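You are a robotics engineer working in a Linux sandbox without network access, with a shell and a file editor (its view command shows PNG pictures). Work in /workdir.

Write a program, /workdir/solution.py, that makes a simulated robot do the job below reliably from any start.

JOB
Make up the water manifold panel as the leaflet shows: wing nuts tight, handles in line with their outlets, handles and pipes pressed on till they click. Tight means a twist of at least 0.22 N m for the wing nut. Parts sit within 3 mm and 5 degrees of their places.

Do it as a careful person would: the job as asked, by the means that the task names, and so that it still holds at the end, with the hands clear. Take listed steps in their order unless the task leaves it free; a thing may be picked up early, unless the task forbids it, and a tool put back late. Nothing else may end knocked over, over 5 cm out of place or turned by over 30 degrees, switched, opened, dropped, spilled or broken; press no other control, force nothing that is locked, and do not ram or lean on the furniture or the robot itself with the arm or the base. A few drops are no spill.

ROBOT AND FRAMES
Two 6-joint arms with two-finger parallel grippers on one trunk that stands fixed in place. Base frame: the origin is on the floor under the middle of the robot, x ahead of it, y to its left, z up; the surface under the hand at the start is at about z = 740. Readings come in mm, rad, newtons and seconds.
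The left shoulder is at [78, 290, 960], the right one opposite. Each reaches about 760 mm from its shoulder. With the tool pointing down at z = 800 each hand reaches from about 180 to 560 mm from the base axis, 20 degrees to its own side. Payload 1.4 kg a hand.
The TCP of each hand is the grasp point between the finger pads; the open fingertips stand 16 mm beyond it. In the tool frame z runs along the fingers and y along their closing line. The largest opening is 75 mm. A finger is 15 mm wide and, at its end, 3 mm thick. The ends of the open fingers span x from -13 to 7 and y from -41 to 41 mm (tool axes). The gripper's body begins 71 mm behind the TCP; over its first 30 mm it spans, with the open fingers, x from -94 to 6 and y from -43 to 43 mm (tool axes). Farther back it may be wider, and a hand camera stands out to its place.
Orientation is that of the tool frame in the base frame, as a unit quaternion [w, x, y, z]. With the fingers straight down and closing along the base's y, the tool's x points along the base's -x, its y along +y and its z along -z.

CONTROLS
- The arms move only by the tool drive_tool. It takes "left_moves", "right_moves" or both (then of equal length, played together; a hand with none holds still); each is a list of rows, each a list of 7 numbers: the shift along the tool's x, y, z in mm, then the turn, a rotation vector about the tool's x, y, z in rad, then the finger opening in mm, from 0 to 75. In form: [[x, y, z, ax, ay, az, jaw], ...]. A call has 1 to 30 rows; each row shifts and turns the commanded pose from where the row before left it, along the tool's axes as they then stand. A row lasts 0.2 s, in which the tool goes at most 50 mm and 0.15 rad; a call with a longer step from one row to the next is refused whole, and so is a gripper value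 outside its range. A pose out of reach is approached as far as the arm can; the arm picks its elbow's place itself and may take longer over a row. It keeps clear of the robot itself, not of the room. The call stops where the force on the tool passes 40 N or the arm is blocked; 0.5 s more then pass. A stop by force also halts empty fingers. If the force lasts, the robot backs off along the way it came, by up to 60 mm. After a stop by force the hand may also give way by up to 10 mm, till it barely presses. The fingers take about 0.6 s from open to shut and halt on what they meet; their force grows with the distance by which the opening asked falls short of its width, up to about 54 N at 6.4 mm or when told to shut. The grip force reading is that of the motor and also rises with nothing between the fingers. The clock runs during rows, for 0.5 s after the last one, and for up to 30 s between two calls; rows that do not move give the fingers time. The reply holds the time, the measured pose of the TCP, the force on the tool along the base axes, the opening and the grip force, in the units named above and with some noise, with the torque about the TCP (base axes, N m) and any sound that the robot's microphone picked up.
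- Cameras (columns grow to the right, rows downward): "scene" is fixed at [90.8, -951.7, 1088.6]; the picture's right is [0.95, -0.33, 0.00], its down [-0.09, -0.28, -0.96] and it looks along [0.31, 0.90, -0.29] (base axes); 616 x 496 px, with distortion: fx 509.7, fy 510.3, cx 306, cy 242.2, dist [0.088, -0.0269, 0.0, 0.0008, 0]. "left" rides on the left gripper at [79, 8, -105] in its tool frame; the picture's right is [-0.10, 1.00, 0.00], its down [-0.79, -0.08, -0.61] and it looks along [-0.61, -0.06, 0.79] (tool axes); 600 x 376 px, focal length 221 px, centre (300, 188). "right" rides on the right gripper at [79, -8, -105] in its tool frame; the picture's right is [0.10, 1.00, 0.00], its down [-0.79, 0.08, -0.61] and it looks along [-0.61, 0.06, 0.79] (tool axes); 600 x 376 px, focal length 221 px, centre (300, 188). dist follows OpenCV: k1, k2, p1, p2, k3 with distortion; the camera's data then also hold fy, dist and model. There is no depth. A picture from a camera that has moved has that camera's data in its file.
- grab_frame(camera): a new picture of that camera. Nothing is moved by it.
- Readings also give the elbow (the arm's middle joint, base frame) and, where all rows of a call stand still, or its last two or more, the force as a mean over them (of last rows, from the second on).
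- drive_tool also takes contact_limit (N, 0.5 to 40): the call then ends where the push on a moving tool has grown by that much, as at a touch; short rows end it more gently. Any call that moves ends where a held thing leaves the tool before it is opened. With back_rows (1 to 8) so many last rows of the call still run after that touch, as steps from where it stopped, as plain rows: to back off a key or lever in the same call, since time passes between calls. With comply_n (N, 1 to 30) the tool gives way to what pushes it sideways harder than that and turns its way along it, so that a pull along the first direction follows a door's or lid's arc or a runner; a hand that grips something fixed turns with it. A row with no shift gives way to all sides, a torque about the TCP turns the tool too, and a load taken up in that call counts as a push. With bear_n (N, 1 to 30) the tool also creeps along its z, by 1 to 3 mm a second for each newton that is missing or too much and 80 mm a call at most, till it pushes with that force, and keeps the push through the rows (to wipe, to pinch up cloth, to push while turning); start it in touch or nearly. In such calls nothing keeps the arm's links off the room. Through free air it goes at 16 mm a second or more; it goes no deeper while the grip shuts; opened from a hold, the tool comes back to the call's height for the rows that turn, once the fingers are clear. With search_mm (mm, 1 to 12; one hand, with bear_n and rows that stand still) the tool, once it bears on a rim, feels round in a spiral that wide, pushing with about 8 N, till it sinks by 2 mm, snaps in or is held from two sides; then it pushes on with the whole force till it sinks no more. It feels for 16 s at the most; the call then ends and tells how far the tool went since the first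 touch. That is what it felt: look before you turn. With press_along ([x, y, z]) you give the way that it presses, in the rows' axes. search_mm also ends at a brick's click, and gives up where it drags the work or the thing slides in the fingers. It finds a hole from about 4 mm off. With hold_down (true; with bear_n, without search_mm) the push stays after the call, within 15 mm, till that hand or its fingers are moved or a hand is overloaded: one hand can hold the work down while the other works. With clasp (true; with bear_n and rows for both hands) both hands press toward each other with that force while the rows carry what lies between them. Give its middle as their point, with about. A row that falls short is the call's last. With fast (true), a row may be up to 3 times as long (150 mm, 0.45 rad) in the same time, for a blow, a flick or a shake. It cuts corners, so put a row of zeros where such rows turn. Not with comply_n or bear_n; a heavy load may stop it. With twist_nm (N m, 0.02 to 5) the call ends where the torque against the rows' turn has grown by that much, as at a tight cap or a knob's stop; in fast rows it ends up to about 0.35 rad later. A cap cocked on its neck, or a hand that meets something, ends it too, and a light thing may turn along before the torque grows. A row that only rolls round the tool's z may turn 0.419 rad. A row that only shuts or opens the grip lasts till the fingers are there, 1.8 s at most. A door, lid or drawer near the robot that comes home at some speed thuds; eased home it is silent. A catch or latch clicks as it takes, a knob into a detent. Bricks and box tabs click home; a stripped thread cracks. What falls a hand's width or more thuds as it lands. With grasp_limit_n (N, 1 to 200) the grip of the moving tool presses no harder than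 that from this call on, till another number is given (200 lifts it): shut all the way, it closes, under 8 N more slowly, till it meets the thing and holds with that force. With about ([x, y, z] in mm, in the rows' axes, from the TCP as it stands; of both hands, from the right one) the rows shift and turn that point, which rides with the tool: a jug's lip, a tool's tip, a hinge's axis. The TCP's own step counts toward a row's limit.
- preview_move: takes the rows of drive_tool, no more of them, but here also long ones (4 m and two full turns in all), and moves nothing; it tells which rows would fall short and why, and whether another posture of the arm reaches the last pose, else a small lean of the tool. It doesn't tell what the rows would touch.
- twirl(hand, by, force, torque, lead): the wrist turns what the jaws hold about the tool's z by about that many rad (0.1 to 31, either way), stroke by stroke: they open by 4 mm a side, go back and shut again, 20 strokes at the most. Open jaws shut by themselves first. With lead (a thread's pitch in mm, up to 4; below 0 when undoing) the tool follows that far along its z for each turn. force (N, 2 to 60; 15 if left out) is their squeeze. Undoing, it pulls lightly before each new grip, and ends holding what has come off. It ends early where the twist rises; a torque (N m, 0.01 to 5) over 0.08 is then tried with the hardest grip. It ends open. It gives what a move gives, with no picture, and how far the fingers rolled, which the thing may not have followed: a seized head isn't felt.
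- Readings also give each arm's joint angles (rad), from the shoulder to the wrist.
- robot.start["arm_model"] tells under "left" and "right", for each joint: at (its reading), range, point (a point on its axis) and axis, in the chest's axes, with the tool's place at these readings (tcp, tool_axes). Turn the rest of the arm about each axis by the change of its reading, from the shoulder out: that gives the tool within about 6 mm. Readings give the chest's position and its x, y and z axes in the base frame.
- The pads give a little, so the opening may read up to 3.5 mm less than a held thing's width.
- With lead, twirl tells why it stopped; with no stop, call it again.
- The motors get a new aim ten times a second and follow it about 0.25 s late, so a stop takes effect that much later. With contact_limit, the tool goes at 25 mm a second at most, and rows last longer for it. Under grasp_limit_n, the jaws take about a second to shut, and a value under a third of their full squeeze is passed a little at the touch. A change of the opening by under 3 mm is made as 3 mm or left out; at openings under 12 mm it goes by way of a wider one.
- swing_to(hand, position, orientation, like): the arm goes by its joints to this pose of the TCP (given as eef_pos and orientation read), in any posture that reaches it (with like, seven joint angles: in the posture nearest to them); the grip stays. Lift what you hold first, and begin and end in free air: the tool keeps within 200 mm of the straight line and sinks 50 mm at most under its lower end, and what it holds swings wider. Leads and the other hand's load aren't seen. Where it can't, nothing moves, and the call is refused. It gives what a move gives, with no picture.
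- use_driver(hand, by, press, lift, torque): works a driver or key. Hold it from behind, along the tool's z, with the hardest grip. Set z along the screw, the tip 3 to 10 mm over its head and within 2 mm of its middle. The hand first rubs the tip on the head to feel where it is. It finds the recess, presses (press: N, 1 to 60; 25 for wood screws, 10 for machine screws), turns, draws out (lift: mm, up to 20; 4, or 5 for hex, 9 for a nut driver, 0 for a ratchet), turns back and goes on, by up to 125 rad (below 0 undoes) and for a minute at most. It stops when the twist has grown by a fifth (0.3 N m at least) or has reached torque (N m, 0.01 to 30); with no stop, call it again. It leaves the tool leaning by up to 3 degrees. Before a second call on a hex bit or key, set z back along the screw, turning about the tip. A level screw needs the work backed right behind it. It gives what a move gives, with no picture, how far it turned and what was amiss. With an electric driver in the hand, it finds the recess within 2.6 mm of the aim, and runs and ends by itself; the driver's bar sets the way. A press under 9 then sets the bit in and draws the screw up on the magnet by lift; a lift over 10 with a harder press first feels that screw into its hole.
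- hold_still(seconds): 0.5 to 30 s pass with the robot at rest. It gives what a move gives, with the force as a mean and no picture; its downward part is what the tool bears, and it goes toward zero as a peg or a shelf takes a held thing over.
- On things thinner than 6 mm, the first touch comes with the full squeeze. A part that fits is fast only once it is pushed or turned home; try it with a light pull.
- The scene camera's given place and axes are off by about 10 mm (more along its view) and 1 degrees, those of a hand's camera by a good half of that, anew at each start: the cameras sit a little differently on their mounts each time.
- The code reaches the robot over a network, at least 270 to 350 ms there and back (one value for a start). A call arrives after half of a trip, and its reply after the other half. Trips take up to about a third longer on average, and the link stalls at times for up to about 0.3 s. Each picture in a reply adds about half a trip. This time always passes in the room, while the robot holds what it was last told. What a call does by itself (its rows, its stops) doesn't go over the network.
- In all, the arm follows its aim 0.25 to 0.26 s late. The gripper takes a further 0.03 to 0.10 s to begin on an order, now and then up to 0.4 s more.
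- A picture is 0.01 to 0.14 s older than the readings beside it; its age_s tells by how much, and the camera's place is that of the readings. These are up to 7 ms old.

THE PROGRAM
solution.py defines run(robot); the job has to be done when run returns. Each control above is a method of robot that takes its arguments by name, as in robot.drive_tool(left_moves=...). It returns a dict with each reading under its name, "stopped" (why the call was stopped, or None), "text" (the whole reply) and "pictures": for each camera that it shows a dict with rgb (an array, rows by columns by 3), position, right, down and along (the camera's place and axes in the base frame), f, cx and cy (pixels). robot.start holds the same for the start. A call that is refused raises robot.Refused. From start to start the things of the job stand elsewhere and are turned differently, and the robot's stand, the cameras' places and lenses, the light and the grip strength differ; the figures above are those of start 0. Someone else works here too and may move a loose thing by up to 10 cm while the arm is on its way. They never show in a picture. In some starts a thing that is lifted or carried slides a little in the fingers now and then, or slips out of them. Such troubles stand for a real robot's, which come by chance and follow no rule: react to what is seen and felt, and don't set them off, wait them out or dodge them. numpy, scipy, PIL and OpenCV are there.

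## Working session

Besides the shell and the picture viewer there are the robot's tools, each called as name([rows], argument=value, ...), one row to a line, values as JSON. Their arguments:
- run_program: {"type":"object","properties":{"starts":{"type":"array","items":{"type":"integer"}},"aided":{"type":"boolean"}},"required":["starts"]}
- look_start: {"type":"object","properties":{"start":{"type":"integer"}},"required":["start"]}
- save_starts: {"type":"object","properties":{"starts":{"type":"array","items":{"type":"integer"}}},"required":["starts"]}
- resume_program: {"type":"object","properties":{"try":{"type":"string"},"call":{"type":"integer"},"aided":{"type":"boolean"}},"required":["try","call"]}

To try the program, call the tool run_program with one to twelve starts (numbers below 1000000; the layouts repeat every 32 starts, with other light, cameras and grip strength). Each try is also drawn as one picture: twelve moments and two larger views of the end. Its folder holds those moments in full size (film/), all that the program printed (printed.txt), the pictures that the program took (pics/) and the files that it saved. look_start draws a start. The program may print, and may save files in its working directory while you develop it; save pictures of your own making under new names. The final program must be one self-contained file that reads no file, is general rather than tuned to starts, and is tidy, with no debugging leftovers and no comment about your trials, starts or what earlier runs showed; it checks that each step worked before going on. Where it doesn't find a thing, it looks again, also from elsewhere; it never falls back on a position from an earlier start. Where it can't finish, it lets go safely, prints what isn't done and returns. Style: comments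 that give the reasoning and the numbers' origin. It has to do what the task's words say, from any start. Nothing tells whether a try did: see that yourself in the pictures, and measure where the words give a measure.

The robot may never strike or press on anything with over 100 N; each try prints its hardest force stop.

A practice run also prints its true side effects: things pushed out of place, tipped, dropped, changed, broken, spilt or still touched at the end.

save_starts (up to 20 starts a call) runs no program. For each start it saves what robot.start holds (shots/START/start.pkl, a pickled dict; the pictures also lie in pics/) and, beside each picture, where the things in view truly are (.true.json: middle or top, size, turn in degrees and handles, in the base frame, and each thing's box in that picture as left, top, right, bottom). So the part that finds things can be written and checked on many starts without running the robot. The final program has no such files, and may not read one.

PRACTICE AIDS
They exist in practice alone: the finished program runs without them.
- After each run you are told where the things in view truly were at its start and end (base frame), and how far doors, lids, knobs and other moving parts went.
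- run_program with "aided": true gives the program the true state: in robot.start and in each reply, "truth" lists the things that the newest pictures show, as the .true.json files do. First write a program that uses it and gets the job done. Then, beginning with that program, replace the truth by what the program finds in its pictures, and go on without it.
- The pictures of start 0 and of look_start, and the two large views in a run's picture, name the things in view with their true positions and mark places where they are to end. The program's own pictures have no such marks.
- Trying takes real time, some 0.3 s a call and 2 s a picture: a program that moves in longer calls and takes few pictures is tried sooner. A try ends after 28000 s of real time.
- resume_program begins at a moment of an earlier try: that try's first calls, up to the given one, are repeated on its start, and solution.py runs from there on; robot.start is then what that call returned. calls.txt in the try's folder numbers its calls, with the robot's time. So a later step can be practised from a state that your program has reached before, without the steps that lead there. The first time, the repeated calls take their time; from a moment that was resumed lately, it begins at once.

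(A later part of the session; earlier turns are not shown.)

```bash
cd /workdir; cat src/head.py src/work.py
```

```text
from collections import Counter
from contextlib import suppress

import cv2
import numpy as np
from numpy.linalg import inv
from scipy.linalg import block_diag
from scipy.ndimage import gaussian_filter1d, maximum_filter1d
from scipy.spatial import ConvexHull
from scipy.spatial.transform import Rotation as Rot

DICE = np.random.default_rng(1)   # for the searches that go by random trials


# ---------------------------------------------------------------- looking

class Part(Thing):
    def __init__(self, world, kind):
        super().__init__(world, kind.name, kind.shape)
        self.kind, self.seat = kind, None   # the seat is set once it is fitted
        self.way = self.width = None        # how it was last gripped, and how wide it is there
        self.home = None                    # where it lay when it was first taken up
        self.stops = self.presses = 0       # how often it has been set down since its turn came, and pressed on
        self.baulks = 0                     # how often in a row it could not be taken up
        self.decoys = []                    # places where something else may have passed for it
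        self.colour = kind.shape.stuff[0]
        self.tight, self.stalls = False, 0  # of a nut: how many strokes in a row the twist has ended

    @property
    def middle(self):
        return carry(self.T, self.shape.middle[None])[0]

    @property
    def exposed(self):
        """Whether it lies beside the tray, in front of which the bench ends after 40 mm."""
        return self.middle[2] < MAT_Z + 3

    def doubt(self, yaw, tilt, level, height):
        """The covariance of its pose when it may have turned about its middle and shifted."""
        A = adjoint(pose(None, self.shape.middle))
        return A @ spread(self.T[2, :3], yaw, tilt, level, height) @ A.T

    def lay(self, T, carrier, *doubt):
        self.put(T, 0, carrier)
        self.loosen(self.doubt(*doubt))
        self.misses = 0


class Lookout:
    """The robot with all that it knows about the work, and how it comes to know it."""
    SURE, LOST = 0.55, 0.36   # a thing's share of matched edges: it is surely there; it is not
    HIGH = MAT_Z + 125        # the fingers keep above this till all tall things are found

    def __init__(self, robot):
        self.robot, self.world = robot, World()
        self.surveyed = self.troubled = False
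        self.arms = left, right = [Arm(self.world, robot, hand) for hand in ('left', 'right')]
        left.other, right.other = right, left
        for arm in self.arms:   # its own fingers tell how each camera sits
            view = View(arm, robot.start['pictures'][arm.hand])
            arm.set(view.q)
            self.world.fit(view, [arm.fingers], 3, 32)
        self.panel, self.tray = Thing(self.world, 'panel', panel_shape()), Thing(self.world, 'tray', tray_shape())
        self.leaflet = Ghost(leaflet_shape(), pose(None, [190, 0, BENCH_Z - MAT_Z]), self.tray)   # till seen: right behind it

        def several(kind, count):
            return [Part(self.world, kind) for _ in range(count)]

        self.manifolds = {colour: several(manifold_kind(colour), 1) for colour in (RED, BLUE)}
        self.pipes = {colour: several(pipe_kind(colour), 3) for colour in (RED, BLUE)}
        self.handles = {colour: several(handle_kind(colour), 3) for colour in (RED, BLUE)}
        self.bars, self.nuts = several(bar_kind(), 2), several(nut_kind(), 2)
        # They are sought in this order: the faint edges of the bars stand out once all else is accounted for.
        self.parts = sum([*self.manifolds.values(), *self.pipes.values(), *self.handles.values(), self.nuts, self.bars], [])
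        Thing(self.world, 'stand', stand_shape(), 0, rough=True).local = np.eye(4)
        self.blank = self.world.save()

    def standing(self, but=()):
        """All that has been found and is not in a hand."""
        return [t for t in self.world.things() if not isinstance(t.carrier, Arm) and t not in but]

    def loose(self):
        return [part for part in self.parts if part.seat is None and part.local is not None]

    def relief(self, posts=(), but=(), more=()):
        return Relief(self.standing(but) + [self.leaflet] * (self.tray.local is not None) + list(more), posts)

    def nearest(self, point):
        return min(self.arms, key=lambda arm: np.linalg.norm(point - arm.chain.point[0]))

    def look(self, arm, watch=None, doubt=(0.08, 0.05, 2.5, 1), turns=(0,)):
        """Takes a picture and fits all that is known to it; the watched part may have moved, and turned by one of these angles."""
        world, view = self.world, arm.picture()
        things = self.standing() + [arm.fingers] + [arm.held] * (arm.held is not None)
        ground = [self.panel, self.tray] + [part for part in self.parts if part.seat is not None]
        before, fits = world.save(), []
        # Where the picture and the model disagree, the arm's play has flipped or the panel was shoved.
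        for play, shove in ((0, 0), (4, 0), (1, 5)):
            world.restore(before)
            arm.loosen(play)
            self.panel.loosen(spread(Z, shove / 200, 0, shove, 0))
            view.report = world.fit(view, things)
            share = view.share(*ground)
            fits.append((self.SURE if share is None else share - 0.05 * len(fits), view.report, world.save()))
            if fits[-1][0] >= self.SURE:
                break
        share, view.report, after = max(fits, key=lambda fit: fit[0])
        world.restore(after if share > self.LOST else before)
        if arm.held is not None:   # it may have slid along the pads or turned between them
            A = adjoint(inv(arm.held.local) @ pose(None, [0, 0, 8]))
            play, good = ([0.01, 0.05, 0.01, 2.5, 0.3, 2.5], 0.5) if arm.held.kind.small else ([0.04, 0.2, 0.06, 3.5, 0.4, 3.5], 0.76)
            self._refit(view, arm.held, A @ np.diag(np.square(play)) @ A.T, good=good)
        if watch is not None:
            self._refit(view, watch, watch.doubt(*doubt), turns)
        for thing in self.parts + [self.panel]:
            share = view.share(thing)
            if share is not None:
                thing.misses = 0 if share > self.SURE else thing.misses + (share < self.LOST)
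        world.even_out(view)
        view.anchor(self.panel if self.tray.local is None else self.tray)
        return view

    def _refit(self, view, part, cov, turns=(0,), good=0.76):
        """Fits a part that matches poorly again, with more freedom, and keeps that if it is clearly better."""
        if view.share(part) is None:
            return
        (first, length), saved = view.report[part], self.world.save()
        best = saved
        for turn in turns:
            if view.share(part) < good:   # at its true pose a part mostly matches better than this
                self.world.restore(saved)
                part.local = part.local @ pose(spin(Z, turn))
                part.loosen(cov)
                share, seen = self.world.fit(view, [part], 3).get(part, (0, 0))
                if share > max(first + 0.1, view.share(part)) and seen > max(0.7 * length, 25):
                    view.report[part], best = (share, seen), self.world.save()
        self.world.restore(best)

    def viewpoint(self, arm, target, relief, distance, low, unlike=()):
        """A near pose from which the hand's camera sees the point freely and from a new side."""
        count = 3000
        azimuth, lean, roll, u, v, far = DICE.uniform([-np.pi, 0, -np.pi, -0.3, -0.5, distance[0]],
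                                                      [np.pi, 0.75, np.pi, 0.3, -0.25, distance[1]], (count, 6)).T
        R = tool(azimuth, lean, roll)
        seen = carry(arm.lens, unit(np.c_[u, v, np.ones(count)]) * far[:, None])
        T = poses(R, target - np.einsum('nij,nj->ni', R, seen))
        T = T[T[:, 2, 3] > low + 16]
        T = T[arm.reaches(T, relief) > 0.1]
        eyes = (T @ arm.lens)[:, :3, 3]
        sights = unit(eyes - target)
        cost = np.linalg.norm((arm.chain.ik(T)[0] - arm.q) * [1, 1, 1, 0.5, 0.5, 0.3], axis=1) + 6 * (0.75 - sights[:, 2]).clip(0)
        for sight in unlike:
            cost += 6 * (0.65 - np.linalg.norm(sights - sight, axis=1)).clip(0)
        best = np.argsort(cost)[:300]
        best = best[(arm.clearance(T[best], relief) > arm.CLEAR) & ~relief.hides(eyes[best], target)]
        return T[best[0]] if len(best) else None

    def park(self, arm):
        if abs(arm.q - arm.rest).max() > 0.2:
            arm.go(arm.true(arm.rest), self.relief(), 0)

    def visit(self, arm, target, distance, low, unlike=()):
        """Takes the camera to where it sees the point, from farther off if need be; tells whether it could."""
        self.park(arm.other)
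        relief = self.relief(arm.other.column)
        for more in (0, 70, 160):
            T = self.viewpoint(arm, target, relief, np.add(distance, more), low, [unit(v.camera[:3, 3] - target) for v in unlike])
            if T is not None and arm.way_to(arm.reading(T), relief) is not None:
                arm.go(T, relief)
                return True
        return False

    def inspect(self, target, above, count=2, **how):
        """Looks closely at a point from so many sides, with the fingers at least so far above it."""
        arm, views = self.nearest(target), []
        for _ in range(count):
            if self.visit(arm, target, (165, 200), target[2] + above, views):
                views.append(self.look(arm, **how))
        return views

    def find_panel(self, arm, fresh):
        """Finds the panel by its two strips and looks at it till the arm's errors are known."""
        self.park(arm.other)
        good, tried = [], []
        for turn in range(16):
            if fresh:   # from about 300 mm out the camera sees the bench up to the leaflet; the arm pans till the strips show
                azimuth = -arm.side * (0.65, 1.0, 0.3, 1.3, 0)[turn % 5]
                p = arm.chain.point[0] + spin(UP, azimuth) @ [(330, 270, 360, 300)[turn // 5], 0, 0]
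                arm.go(pose(tool(azimuth, 0.05), [p[0], p[1], MAT_Z + 240]), self.relief(arm.other.column))
            elif not self.visit(arm, self.panel.T[:3, 3], (260, 330) if good else (320, 380), self.HIGH, tried[-3:]):
                continue
            view, saved = arm.picture(), self.world.save()
            strips = find_strips(view)
            if strips and fresh:
                hot, cold = strips
                self.panel.put(pose(spin(UP, np.arctan2(*(hot - cold)[1::-1])), (hot + cold) / 2 - 4 * UP), spread(Z, 0.2, 0.001, 40, 0.1))
            if strips and len(good) < 2:
                pin(self.world, view, self.panel, [[108.2, 0, 4], [-108.2, 0, 4]], strips, 4)
            if strips or good:
                view.report = self.world.fit(view, [self.panel, arm.fingers], 3)
            if (view.share(self.panel) or 0) > 0.5:
                fresh = False
                self.world.even_out(view)
                good.append(view)
            else:
                self.world.restore(saved)
            if not fresh:
                view.anchor(self.panel)
                tried.append(view)
            if len(good) == 4:
                return
        raise Trouble('the %s camera does not find the panel' % arm.hand)

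    def track_panel(self, view):
        """Fits the panel and all that is on it from random places within the 10 cm by which it may have been moved."""
        things = [thing for thing in self.standing() if self.panel in (thing, thing.carrier)]
        self.world.fit(view, [self.tray, view.limb.fingers])
        T, saved = self.panel.T, self.world.save()
        best = self.SURE, saved
        for k in range(60):
            shift = spin(UP, 2.4 * k) @ X * 16 * k ** 0.5   # a sunflower's spiral covers the ground evenly
            self.world.restore(saved)
            self.panel.put(moved(T @ pose(spin(Z, DICE.normal() * min(k / 50, 0.1))), shift), spread(Z, 0.12, 0.002, 16, 0.2))
            view.report = self.world.fit(view, [self.panel], 3, 34)
            if (view.share(self.panel) or 0) > self.LOST:
                view.report = self.world.fit(view, things + [self.tray])
                best = max(best, (view.share(*things) or 0, self.world.save()), key=lambda fit: fit[0])
            if best[0] > 0.7:
                break
        self.world.restore(best[1])
        return best[0] > self.SURE

    def find_panel_again(self):
        arm, views = self.nearest(self.panel.T[:3, 3]), []
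        for _ in range(4):
            if self.visit(arm, self.panel.T[:3, 3], (300, 360), self.HIGH + 40, views):
                views.append(arm.picture())
                found = self.track_panel(views[-1])
                views[-1].anchor(self.tray)
                if found:
                    self.panel.misses = 0
                    return self.inspect(self.panel.T[:3, 3], 130)
        raise Trouble('I do not find the panel again')

    def find_tray(self, arm):
        """The panel lies about in the tray's middle; the mat's rim tells where exactly."""
        T = moved(self.panel.T, (MAT_Z - BOARD_Z) * UP)
        for turn in range(6):
            guess = pose(self.panel.T[:3, :3] @ spin(Z, np.pi * (self.panel.T[0, 0] < 0)), T[:3, 3])
            if self.visit(arm, carry(guess, np.array([[-40 + 15 * turn, arm.side * 230, 0]]))[0], (290, 350), self.HIGH):
                view, saved = arm.picture(), self.world.save()
                self.world.fit(view, [self.panel, arm.fingers])
                self.tray.put(guess, spread(Z, 0.06, 0.001, 15 + 10 * turn, 0.3))
                view.report = self.world.fit(view, [self.tray, self.panel], 4, 50)
                if (view.share(self.tray) or 0) > 0.55:   # from afar, a rim's two edges pass for each other
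                    return self.tray.loosen(spread(Z, 0.005, 0, 8, 0))
                self.world.restore(saved)
        raise Trouble('I do not find the tray')

    def find_leaflet(self, views):
        """The leaflet's foot is where the bench's wood ends behind the tray."""
        grid = np.mgrid[190:300:3, -150:151:10, 0:1][..., 0].transpose(1, 2, 0) + (BENCH_Z - MAT_Z) * UP
        wood = clues(views, self.standing(), WOOD, carry(self.tray.T, grid)).mean(1)
        self.leaflet.local[0, 3] = grid[np.argmax(wood <= 0.5 * wood.max()), 0, 0] - 3

    def recognise(self, part, views, point, reach):
        """How well the pictures show such a part near the point, its pose there, and whether it leans."""
        search = Search(views, part.kind, point, reach, self.standing([part]))
        if not search.patches:
            return 0, None, False
        T, leans = search.lying()
        if any(np.linalg.norm(carry(T, part.shape.middle[None]) - decoy) < part.shape.radius + 10 for decoy in part.decoys):
            return 0, None, False
        return search.share(T) * (0.93 if leans else 1), T, leans

    def accept(self, part, share, T, leans):
        if share > part.kind.least:
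            part.lay(T, self.tray, 0.05, 0.1 if leans else 0.015, 1.5, 1.5 if leans else 0.4)
            part.misses = 2 * (leans or share < part.kind.least + 0.08)   # then it wants a closer look
        return share > part.kind.least

    def hunches(self, kind, views, count):
        """The places that most likely hold an unknown part of this kind."""
        places = np.mgrid[-230:250:4, -520:521:4, 0:1][..., 0].transpose(1, 2, 0)
        grid = carry(self.tray.T, places)
        grid[..., 2] = Relief(self.standing()).top(grid) + min(kind.shape.radius / 3, 20 if kind.mass else 8)
        density = clues(views, self.standing(), kind.pattern.own, grid)
        density[(places[..., 0] > self.leaflet.local[0, 3] - 10) & (abs(places[..., 1]) < 260)] = 0
        density[(abs(places[..., :2]) > [165, 400]).any(2)] *= 0.6   # the room beyond the bench shows there too
        density = cv2.GaussianBlur(density, (0, 0), kind.shape.radius / 11)
        peaks = (density == cv2.dilate(density, np.ones((int(kind.shape.radius / 4) * 2 + 1,) * 2))) & (density > 0.03)
        return grid[peaks][np.argsort(-density[peaks])[:count]]

    def pick_out(self, parts, views):
        """Finds in these pictures those of the parts that are still missing."""
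        self.find_pipes(views)
        for kind in dict.fromkeys(part.kind for part in parts if part.local is None):
            missing, found = [part for part in parts if part.kind is kind and part.local is None], []
            for point in self.hunches(kind, views, 2 * len(missing) + 3):
                found.append(self.recognise(missing[0], views, point, 8 + kind.shape.radius / 3))
                if sum(share > kind.least + 0.1 for share, _, _ in found) == len(missing):
                    break
            for share, T, leans in sorted(found, key=lambda find: -find[0]):
                taken = [part.middle for part in self.parts if part.local is not None]
                if missing and share and all(np.linalg.norm(carry(T, kind.shape.middle[None]) - p) > 14 for p in taken):
                    if self.accept(missing[0], share, T, leans):
                        missing.pop(0)

    def find_pipes(self, views):
        """Which colour of pipe stands in each of the tray's blocks, if any."""
        for x, y in [(x, side * y) for x, y in RACK for side in (1, -1)]:
            T = self.tray.T @ pose(None, [x, y, 0])
            axis = carry(T, np.outer(np.arange(26, 80, 4), UP))
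            shares = {colour: clues(views, [self.panel, self.tray], colour, axis).mean() for colour in self.pipes}
            colour = max(shares, key=shares.get)
            missing = [pipe for pipe in self.pipes[colour] if pipe.local is None]
            if missing and shares[colour] > 0.4 and all(np.linalg.norm(part.middle - axis[5]) > 20 for part in self.loose()):
                missing[0].lay(T, self.tray, 0.01, 0.015, 1, 0.3)

    def stations(self, arm):
        """Points that together show one arm's half of the tray and of the bench round it; first the blocks, which fix the tray."""
        places = (90, 370), (-110, 360), (-130, 220), (-150, 70), (30, 240), (150, 60)
        return carry(self.tray.T, np.array([(x, arm.side * y, 0) for x, y in places]))

    def survey(self):
        """Calibrates each arm on the panel and looks over its half of the tray."""
        views = []
        if self.troubled:   # begin afresh, with the other arm
            self.world.restore(self.blank)
            self.arms.reverse()
        for arm in self.arms:
            arm.jaw = 0.0   # shut fingers hide least
            self.find_panel(arm, self.panel.local is None)
            if self.tray.local is None:
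                self.find_tray(arm)
            own = []
            for point in self.stations(arm):
                if self.visit(arm, point, (235, 280), self.HIGH, own[-1:]):
                    own.append(self.look(arm))
            views += own
        self.find_leaflet(views)
        self.pick_out(self.parts, views)
        self.surveyed = True
        for part in self.parts:   # sought now, so that nothing is set down on it
            with suppress(Trouble):
                if part.local is None:
                    self.locate(part)

    def confirm(self, part, point):
        """Looks closely for the part at a point; it stays an obstacle there while the hand is near."""
        views = self.inspect(point, 30 + part.shape.radius / 2)
        part.local = None
        self.find_pipes(views)
        if part.local is None:
            self.accept(part, *self.recognise(part, views, point, 8 + part.shape.radius / 4))
        part.misses = 0
        return views

    def locate(self, part):
        """Finds a part anew: where I last had it, then round that place, then all over the bench."""
        last, views = self.panel.T[:3, 3], []
        if part.local is not None:
            last, views = part.middle, self.confirm(part, part.middle)
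        ring = list(np.append(last[:2], MAT_Z) + spin(UP, np.arange(4) * np.pi / 2) @ [70, 0, 0]) * bool(views)
        corners = carry(self.tray.T, np.array([(x, y, 0) for x in (-150, 0, 150) for y in (-400, -170, 170, 400)]))
        rest = sorted([*corners, *self.stations(self.arms[0]), *self.stations(self.arms[1])], key=lambda p: np.linalg.norm(p - last))
        for point in ring + rest:
            if part.local is None and views:
                self.pick_out([part], views[-4:])
                if part.local is not None:
                    views += self.confirm(part, part.middle)
            if part.local is not None:
                return
            arm = self.nearest(point)
            if self.visit(arm, point, (210, 260), self.HIGH - 20, views[-1:]):
                views.append(self.look(arm))
        part.decoys.clear()
        raise Trouble('I do not find a %s' % part.name)

    def review(self, wanted):
        """Finds the wanted part if it is missing, and every loose one that is not where I thought."""
        if self.panel.misses >= 2:
            self.find_panel_again()
        for part in [part for part in self.loose() if part.misses >= 2 and part is not wanted]:
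            with suppress(Trouble):   # it is sought again when its turn comes
                self.locate(part)
        if wanted.local is not None and wanted.baulks >= 4:
            wanted.decoys.append(wanted.middle)
            wanted.local, wanted.baulks = None, 0
        if wanted.local is None or wanted.misses >= 2:
            self.locate(wanted)
```

```bash
cd /workdir; cat src/find.py
```

```text
# ---------------------------------------------------------------- finding things

def colour_mask(view, colour):
    a, b = np.moveaxis(tint(cv2.GaussianBlur(view.rgb, (0, 0), 0.7) * view.limb.balance), -1, 0)
    return {RED: (a > 0.17) & (a > 0.9 * b), BLUE: (b < -0.13) & (a < -0.02), WOOD: b > 0.1}[colour]


def blobs(mask, least):
    count, labels, stats, _ = cv2.connectedComponentsWithStats(mask.astype('u1'))
    return [np.argwhere(labels == k)[:, ::-1].astype(float) for k in range(1, count) if stats[k, 4] >= least]


def ground(view, uv, z):
    """Where the pixels' rays meet a level plane."""
    C = view.limb.camera
    rays = view.rays(uv) @ C[:3, :3].T
    return C[:3, 3] + rays * (z - C[2, 3]) / np.minimum(rays[..., 2:], -0.05)


def find_strips(view):
    """The middles of the panel's hot and cold strips: two parallel 150 x 26 mm patches, 216 mm apart."""
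    strips = {}
    for colour in (RED, BLUE):
        strips[colour] = []
        for uv in blobs(colour_mask(view, colour), 80):
            corners = cv2.boxPoints(cv2.minAreaRect(ground(view, uv, BOARD_Z + 4)[:, :2].astype('f4')))
            short, long = sorted([corners[1] - corners[0], corners[2] - corners[1]], key=np.linalg.norm)
            sizes = np.linalg.norm([long, short], axis=1)
            if 115 < sizes[0] < 200 and 15 < sizes[1] < 50 and view.inside(uv, 1).all():
                strips[colour].append((np.append(corners.mean(0), BOARD_Z + 4), np.append(unit(long), 0)))
    pairs = [(abs(np.linalg.norm(a - b) - 216) / 55 + abs(u @ unit(a - b)) / 0.3 + abs(v @ unit(a - b)) / 0.3, a, b)
             for a, u in strips[RED] for b, v in strips[BLUE]]
    misfit, hot, cold = min(pairs, key=lambda pair: pair[0], default=(9, None, None))
    return (hot, cold) if misfit < 1.8 else None


def pin(world, view, thing, local, seen, sigma):
    """Draws points of a thing toward the lines of sight through where they seem to be."""
    limb = view.limb
    sights = unit(carry(inv(limb.camera), np.array(seen)))
    A, J, miss = thing.jacobian() - limb.jacobian(camera=True), [], []
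    for p, sight in zip(carry(thing.T, np.array(local, float)), sights @ limb.camera[:3, :3].T):
        across = np.eye(3) - np.outer(sight, sight)
        J.append(np.c_[np.cross(p, across), across] @ A)
        miss.append(across @ (limb.camera[:3, 3] - p))
    world.measure(np.vstack(J), np.concatenate(miss), sigma)


def slopes(rgb):
    """The picture's gradients as a tensor (uu, uv, vv) of trace 1, and how much of an edge each pixel is."""
    smooth = cv2.GaussianBlur(rgb, (0, 0), 0.7)
    u, v = (cv2.Sobel(smooth, cv2.CV_32F, *order, scale=1 / 8) for order in ((1, 0), (0, 1)))
    tensor = np.array([u * u, u * v, v * v]).sum(3)
    size = tensor[0] + tensor[2] + 1e-6
    return tensor / size, size / (size + (2 + 0.025 * smooth.sum(2)) ** 2), size / cv2.dilate(size, None)


def clues(views, things, stuff, points):
    """How much the pictures show at each point that the known things don't explain: that colour, or for grey stuff any edges."""
    total, count = np.zeros((2,) + points.shape[:-1])
    for view in views:
        C, size = view.camera, view.size // 4
        uv = np.mgrid[:size[1], :size[0]][::-1].reshape(2, -1).T * 4 + 1.5
        _, seen, normal, _ = cast(things + view.fingers, C[:3, 3], view.rays(uv) @ C[:3, :3].T)
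        seen, upward = seen.reshape(size[::-1]).astype('u1'), normal[:, 2].reshape(size[::-1]) > 0.9
        if stuff in (RED, BLUE):
            sign, known = colour_mask(view, stuff), np.isin(seen, (stuff, HAND))
        elif stuff == WOOD:
            sign, known = colour_mask(view, stuff), seen != NONE
        else:
            sign = slopes(view.floats)[1] ** 2
            known = (seen != NONE) & ~(np.isin(seen, (MAT, WOOD)) & upward) | (cv2.dilate(seen, None) != seen)
            if stuff == BLACK:   # at least its sides are darker than the mat
                sign *= 0.3 + (cv2.erode(view.floats.sum(2), np.ones((5, 5))) < 0.6 * view.light)
        known = cv2.dilate(known.astype('u1'), None)
        p = carry(inv(C), points)
        uv = view.project(p)
        inside = view.inside(uv, 4) & (p[..., 2] > 40)
        u, v = np.moveaxis(np.rint(uv).astype(int) * inside[..., None], -1, 0)
        weight = inside * (known[v // 4, u // 4] == 0) * (250 / np.linalg.norm(p, axis=-1)) ** 4
        total, count = total + weight * sign[v, u], count + weight
    return total / (count + 0.1)


class Pattern:
    """A shape's visible edges as seen from all sides, so that many poses can be tried at once."""
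    SIDES, SAMPLES = 260, 56

    def __init__(self, shape):
        self.shape, self.own = shape, shape.stuff[0]
        k = np.arange(self.SIDES) + 0.5
        z, a = 1 - 2 * k / self.SIDES, k * np.pi * (3 - 5 ** 0.5)
        self.sides = np.c_[np.sqrt(1 - z * z) * np.cos(a), np.sqrt(1 - z * z) * np.sin(a), z]
        self.rows, self.length = np.zeros((self.SIDES, self.SAMPLES, 7), 'f4'), np.zeros(self.SIDES)

    def _learn(self, side):
        shape = self.shape
        eye = shape.middle + self.sides[side] * (170 + shape.radius)
        p, run = np.moveaxis(shape.edges[shape.outline(eye), :2], 1, 0)
        across = np.cross(run, unit(p - eye))
        length = np.linalg.norm(across, axis=1) + 1e-9
        step = 0.5 * across / length[:, None]
        depth, stuff, normal = (a.reshape(3, len(p), -1) for a in shape.cast(eye, unit(np.vstack([p, p - step, p + step]) - eye)))
        border, crease = (stuff[1] != stuff[2])[:, 0], (normal[1] * normal[2]).sum(1) < 0.5
        weight = np.cumsum(length * np.where(border, 1, 0.3 * crease) * (depth[0, :, 0] > np.linalg.norm(p - eye, axis=1) - 0.5))
        inner = (stuff[1:] == self.own)[..., 0]
        rows = np.c_[p, run * np.where(inner[1], -1, 1)[:, None], border & inner.any(0)]
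        self.rows[side] = rows[np.searchsorted(weight, (np.arange(self.SAMPLES) + 0.5) / self.SAMPLES * weight[-1])]
        self.length[side] = weight[-1]

    def seen_from(self, eyes):
        """For each eye: samples (point, way along the edge, whether the own stuff ends there) and their length."""
        side = ((eyes - self.shape.middle) @ self.sides.T).argmax(1)
        for k in np.unique(side[self.length[side] == 0]):
            self._learn(k)
        return self.rows[side], self.length[side]


class Patch:
    """The piece of a picture round a point, as tables of how well an edge of each direction fits at each pixel."""
    WAYS, WIDTHS = 16, (3.5, 2.2, 1.3, 0.7)

    def __init__(self, view, pattern, point, reach, things):
        self.pattern, self.from_base = pattern, inv(view.camera)
        p = carry(self.from_base, point[None])[0]
        self.distance = np.linalg.norm(p)
        pixels = view.f * self.distance / p[2] ** 2   # to the mm, at the most
        scale = min(1, 70 / (pixels * pattern.shape.radius))
        half = int((pattern.shape.radius + reach) * pixels * scale) + 6
        self.f, self.centre = view.f * scale, (view.centre - view.project(p)) * scale + half
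        grid = np.mgrid[:2 * half + 1, :2 * half + 1][::-1].transpose(1, 2, 0)
        uv = ((grid - self.centre) / scale + view.centre).astype('f4')
        rgb = cv2.GaussianBlur(view.floats, (0, 0), 0.5 / scale) if scale < 0.8 else view.floats
        rgb = cv2.remap(rgb, uv, None, cv2.INTER_CUBIC, borderMode=cv2.BORDER_REPLICATE).clip(0)
        tensor, edge, ridge = slopes(rgb)
        # A pose is neither right nor wrong where something hides the point's level, or known things show edges or the own stuff.
        C, coarse = view.camera, uv[::3, ::3]
        rays = view.rays(coarse.reshape(-1, 2)) @ C[:3, :3].T
        depth, stuff, normal, _ = cast(things + view.fingers, C[:3, 3], rays)
        hidden = (np.minimum(depth, 1e4) * rays[:, 2] + C[2, 3] > point[2] + 4) & (depth < self.distance + 10)
        cell = ((grid + 1) // 3).clip(0, len(coarse) - 1) @ [1, len(coarse)]
        hidden, faces = (a.astype('u1')[cell] for a in (hidden | np.isin(stuff, (HAND, pattern.own)), 2 * stuff + (normal[:, 2] > 0.7)))
        known = cv2.dilate(hidden, None) | cv2.morphologyEx(faces, cv2.MORPH_GRADIENT, np.ones((4, 4)))
        self.open = (known == 0) & view.inside(uv)
        self.open[[0, -1]] = self.open[:, [0, -1]] = False
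        usual = np.array(TINTS[pattern.own], 'f4')
        rgb = cv2.GaussianBlur(rgb, (0, 0), 0.7)
        off = (tint(rgb * view.limb.balance) - usual[:2]) / usual[2:] * (1 - gloom(rgb) * (pattern.own == BLACK))
        suits = (0.08 + np.exp(-0.5 * (off ** 2).sum(2))).clip(0, 0.5) / 0.5
        if pattern.own == BLACK:   # even its shiny top is seldom much lighter than the mat
            suits *= np.interp(rgb.sum(2) / view.light, [1.2, 1.7], [1, 0.2])
        tables = []
        for a in np.arange(self.WAYS) * 2 * np.pi / self.WAYS:
            c, s = np.cos(a), np.sin(a)
            plain = edge * ridge ** 0.5 * (tensor[0] * c * c + 2 * tensor[1] * c * s + tensor[2] * s * s) ** 4
            inner, outer = (np.roll(suits, (k * round(2.2 * s), k * round(2.2 * c)), (0, 1)) for k in (1, -1))
            tables += [plain, plain * inner * (1 - 0.6 * outer ** 2 * (pattern.own in (RED, BLUE)))]
        tables = np.stack(tables, -1).astype('f4')
        self.tables = [cv2.GaussianBlur(cv2.dilate(tables, np.ones((2 * int(w) + 1,) * 2)), (0, 0), 0.5 + w / 2.5) for w in self.WIDTHS]

    def match(self, T, level):
        """For each pose: the mean fit of its edges where they are in sight, and their length in mm."""
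        A = (self.from_base @ T).astype('f4')
        rows, length = self.pattern.seen_from(-np.einsum('nji,nj->ni', A[:, :3, :3], A[:, :3, 3]))
        p, run = carry(A, rows[..., :3]), rows[..., 3:6] @ A[:, :3, :3].transpose(0, 2, 1)
        flat = p[..., :2] / np.maximum(p[..., 2:], 1)
        run = run[..., :2] - flat * run[..., 2:]
        way = np.rint(np.arctan2(-run[..., 0], run[..., 1]) * (self.WAYS / 2 / np.pi)).astype('i4') % self.WAYS
        u, v = np.moveaxis(np.rint(flat * self.f + self.centre).astype('i4').clip(0, len(self.open) - 1), -1, 0)
        seen = self.open[v, u]
        fit = self.tables[level][v, u, 2 * way + rows[..., 6].astype('i4')]
        return (fit * seen).sum(1) / seen.sum(1).clip(1), length * seen.mean(1)


class Search:
    """Finds a part's pose near a point: random poses, the best of them varied in ever smaller steps."""
    CHANCE = 0.2   # the fit that edges reach by luck

    def __init__(self, views, kind, point, reach, things):
        self.kind, self.point, self.reach, self.relief = kind, point, reach, Relief(things)
        patches = []
        for view in views:
            p = carry(inv(view.camera), point[None])[0]
            if p[2] > 50 and view.inside(view.project(p), 4):
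                patches.append((np.linalg.norm(p) ** 2 / p[2], view))
        patches = [Patch(view, kind.pattern, point, reach, things) for _, view in sorted(patches, key=lambda pair: pair[0])[:4]]
        self.patches = sorted(patches, key=lambda patch: -patch.open.mean() * patch.f / patch.distance)[:3]

    def rests(self, T):
        """From 0 to 1: how well each pose lies on what is there, neither hovering nor sunk in it."""
        shape = self.kind.shape
        outer, inner = (carry(T.astype('f4'), shape.middle + size * (shape.hull - shape.middle)) for size in (1, 0.6))
        hovers, sunk = (outer[..., 2] - self.relief.top(outer, 2)).min(1), (self.relief.top(inner) - inner[..., 2]).max(1)
        return 1 / (1 + (np.maximum(hovers - 2, sunk - 2).clip(0) / 4) ** 2)

    def merit(self, T, level):
        return self.rests(T) * sum((fit - self.CHANCE) * length for fit, length in (patch.match(T, level) for patch in self.patches))

    def share(self, T):
        fit, length = np.array([patch.match(T[None], 2) for patch in self.patches]).reshape(-1, 2).T
        return self.rests(T[None])[0] * fit @ length / max(length.sum(), 110 + 4 * self.kind.shape.radius)   # a glimpse proves little

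    def _vary(self, T, free, size):
        """Copies of poses, turned about the vertical and shifted; the free ones in all six ways."""
        shape = self.kind.shape
        step = DICE.normal(size=(len(T), 6)) * size * DICE.uniform(0.3, 1.3, (len(T), 1))
        step[:, [0, 1, 5]] *= np.where(free[:, None], 1, [0, 0, 0.15])
        R, middle = rot(step[:, :3] * 1.3 / shape.radius) @ T[:, :3, :3], carry(T, shape.middle[None])[:, 0]
        return poses(R, middle + step[:, 3:] - R @ shape.middle)

    def refine(self, T, free):
        """The best pose that these lead to, and whether it is a free one."""
        pixel = min(patch.distance / patch.f for patch in self.patches)
        for level, keep, brood in ((0, 90, 20), (1, 50, 30), (1, 30, 40), (2, 20, 50), (2, 14, 60), (3, 10, 80), (3, 6, 80)):
            merit = self.merit(T, level)
            best = np.argsort(-merit * np.where(free, 0.9, 1))[:keep]   # a free pose has more ways to fit by luck
            T, free = T[best], free[best]
            young = self._vary(np.repeat(T, brood, 0), np.repeat(free, brood), 0.9 * Patch.WIDTHS[level] * pixel)
            young[::brood] = T
            T = young[self.merit(young, level).reshape(-1, brood).argmax(1) + brood * np.arange(len(T))]
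            if keep == 30:   # a part that looks much the same either way up must be tried both ways
                T, free = np.concatenate([T, T[:10] @ self.kind.flip]), np.r_[free, free[:10]]
        best = (self.merit(T, 3) * np.where(free, 0.9, 1)).argmax()
        return T[best], free[best]

    def lying(self, count=5000):
        """The best pose that rests on what is there: as on a plane, or at any tilt where the ground has a step."""
        shape, relief = self.kind.shape, self.relief
        xy = self.point[:2] + DICE.normal(size=(count, 2)) * self.reach / 2.2
        R = spin(UP, DICE.uniform(0, 2 * np.pi, count)) @ np.array(self.kind.rests)[DICE.integers(len(self.kind.rests), size=count), :3, :3]
        heights = relief.top(xy[:200] + DICE.normal(size=(200, 2)) * min(shape.radius / 3, 8))
        free = (np.ptp(heights) > 5) & (np.arange(count) % 2 == 0)
        R = rot(DICE.normal(size=(count, 3)) * [1, 1, 0] * min(12 / shape.radius, 0.5) * free[:, None]) @ R
        p = (shape.hull - shape.middle).astype('f4') @ R.transpose(0, 2, 1).astype('f4')
        z = (relief.top(xy[:, None] + 0.88 * p[..., :2]) - p[..., 2]).max(1)
        return self.refine(poses(R, np.c_[xy, z] - R @ shape.middle), free)
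```

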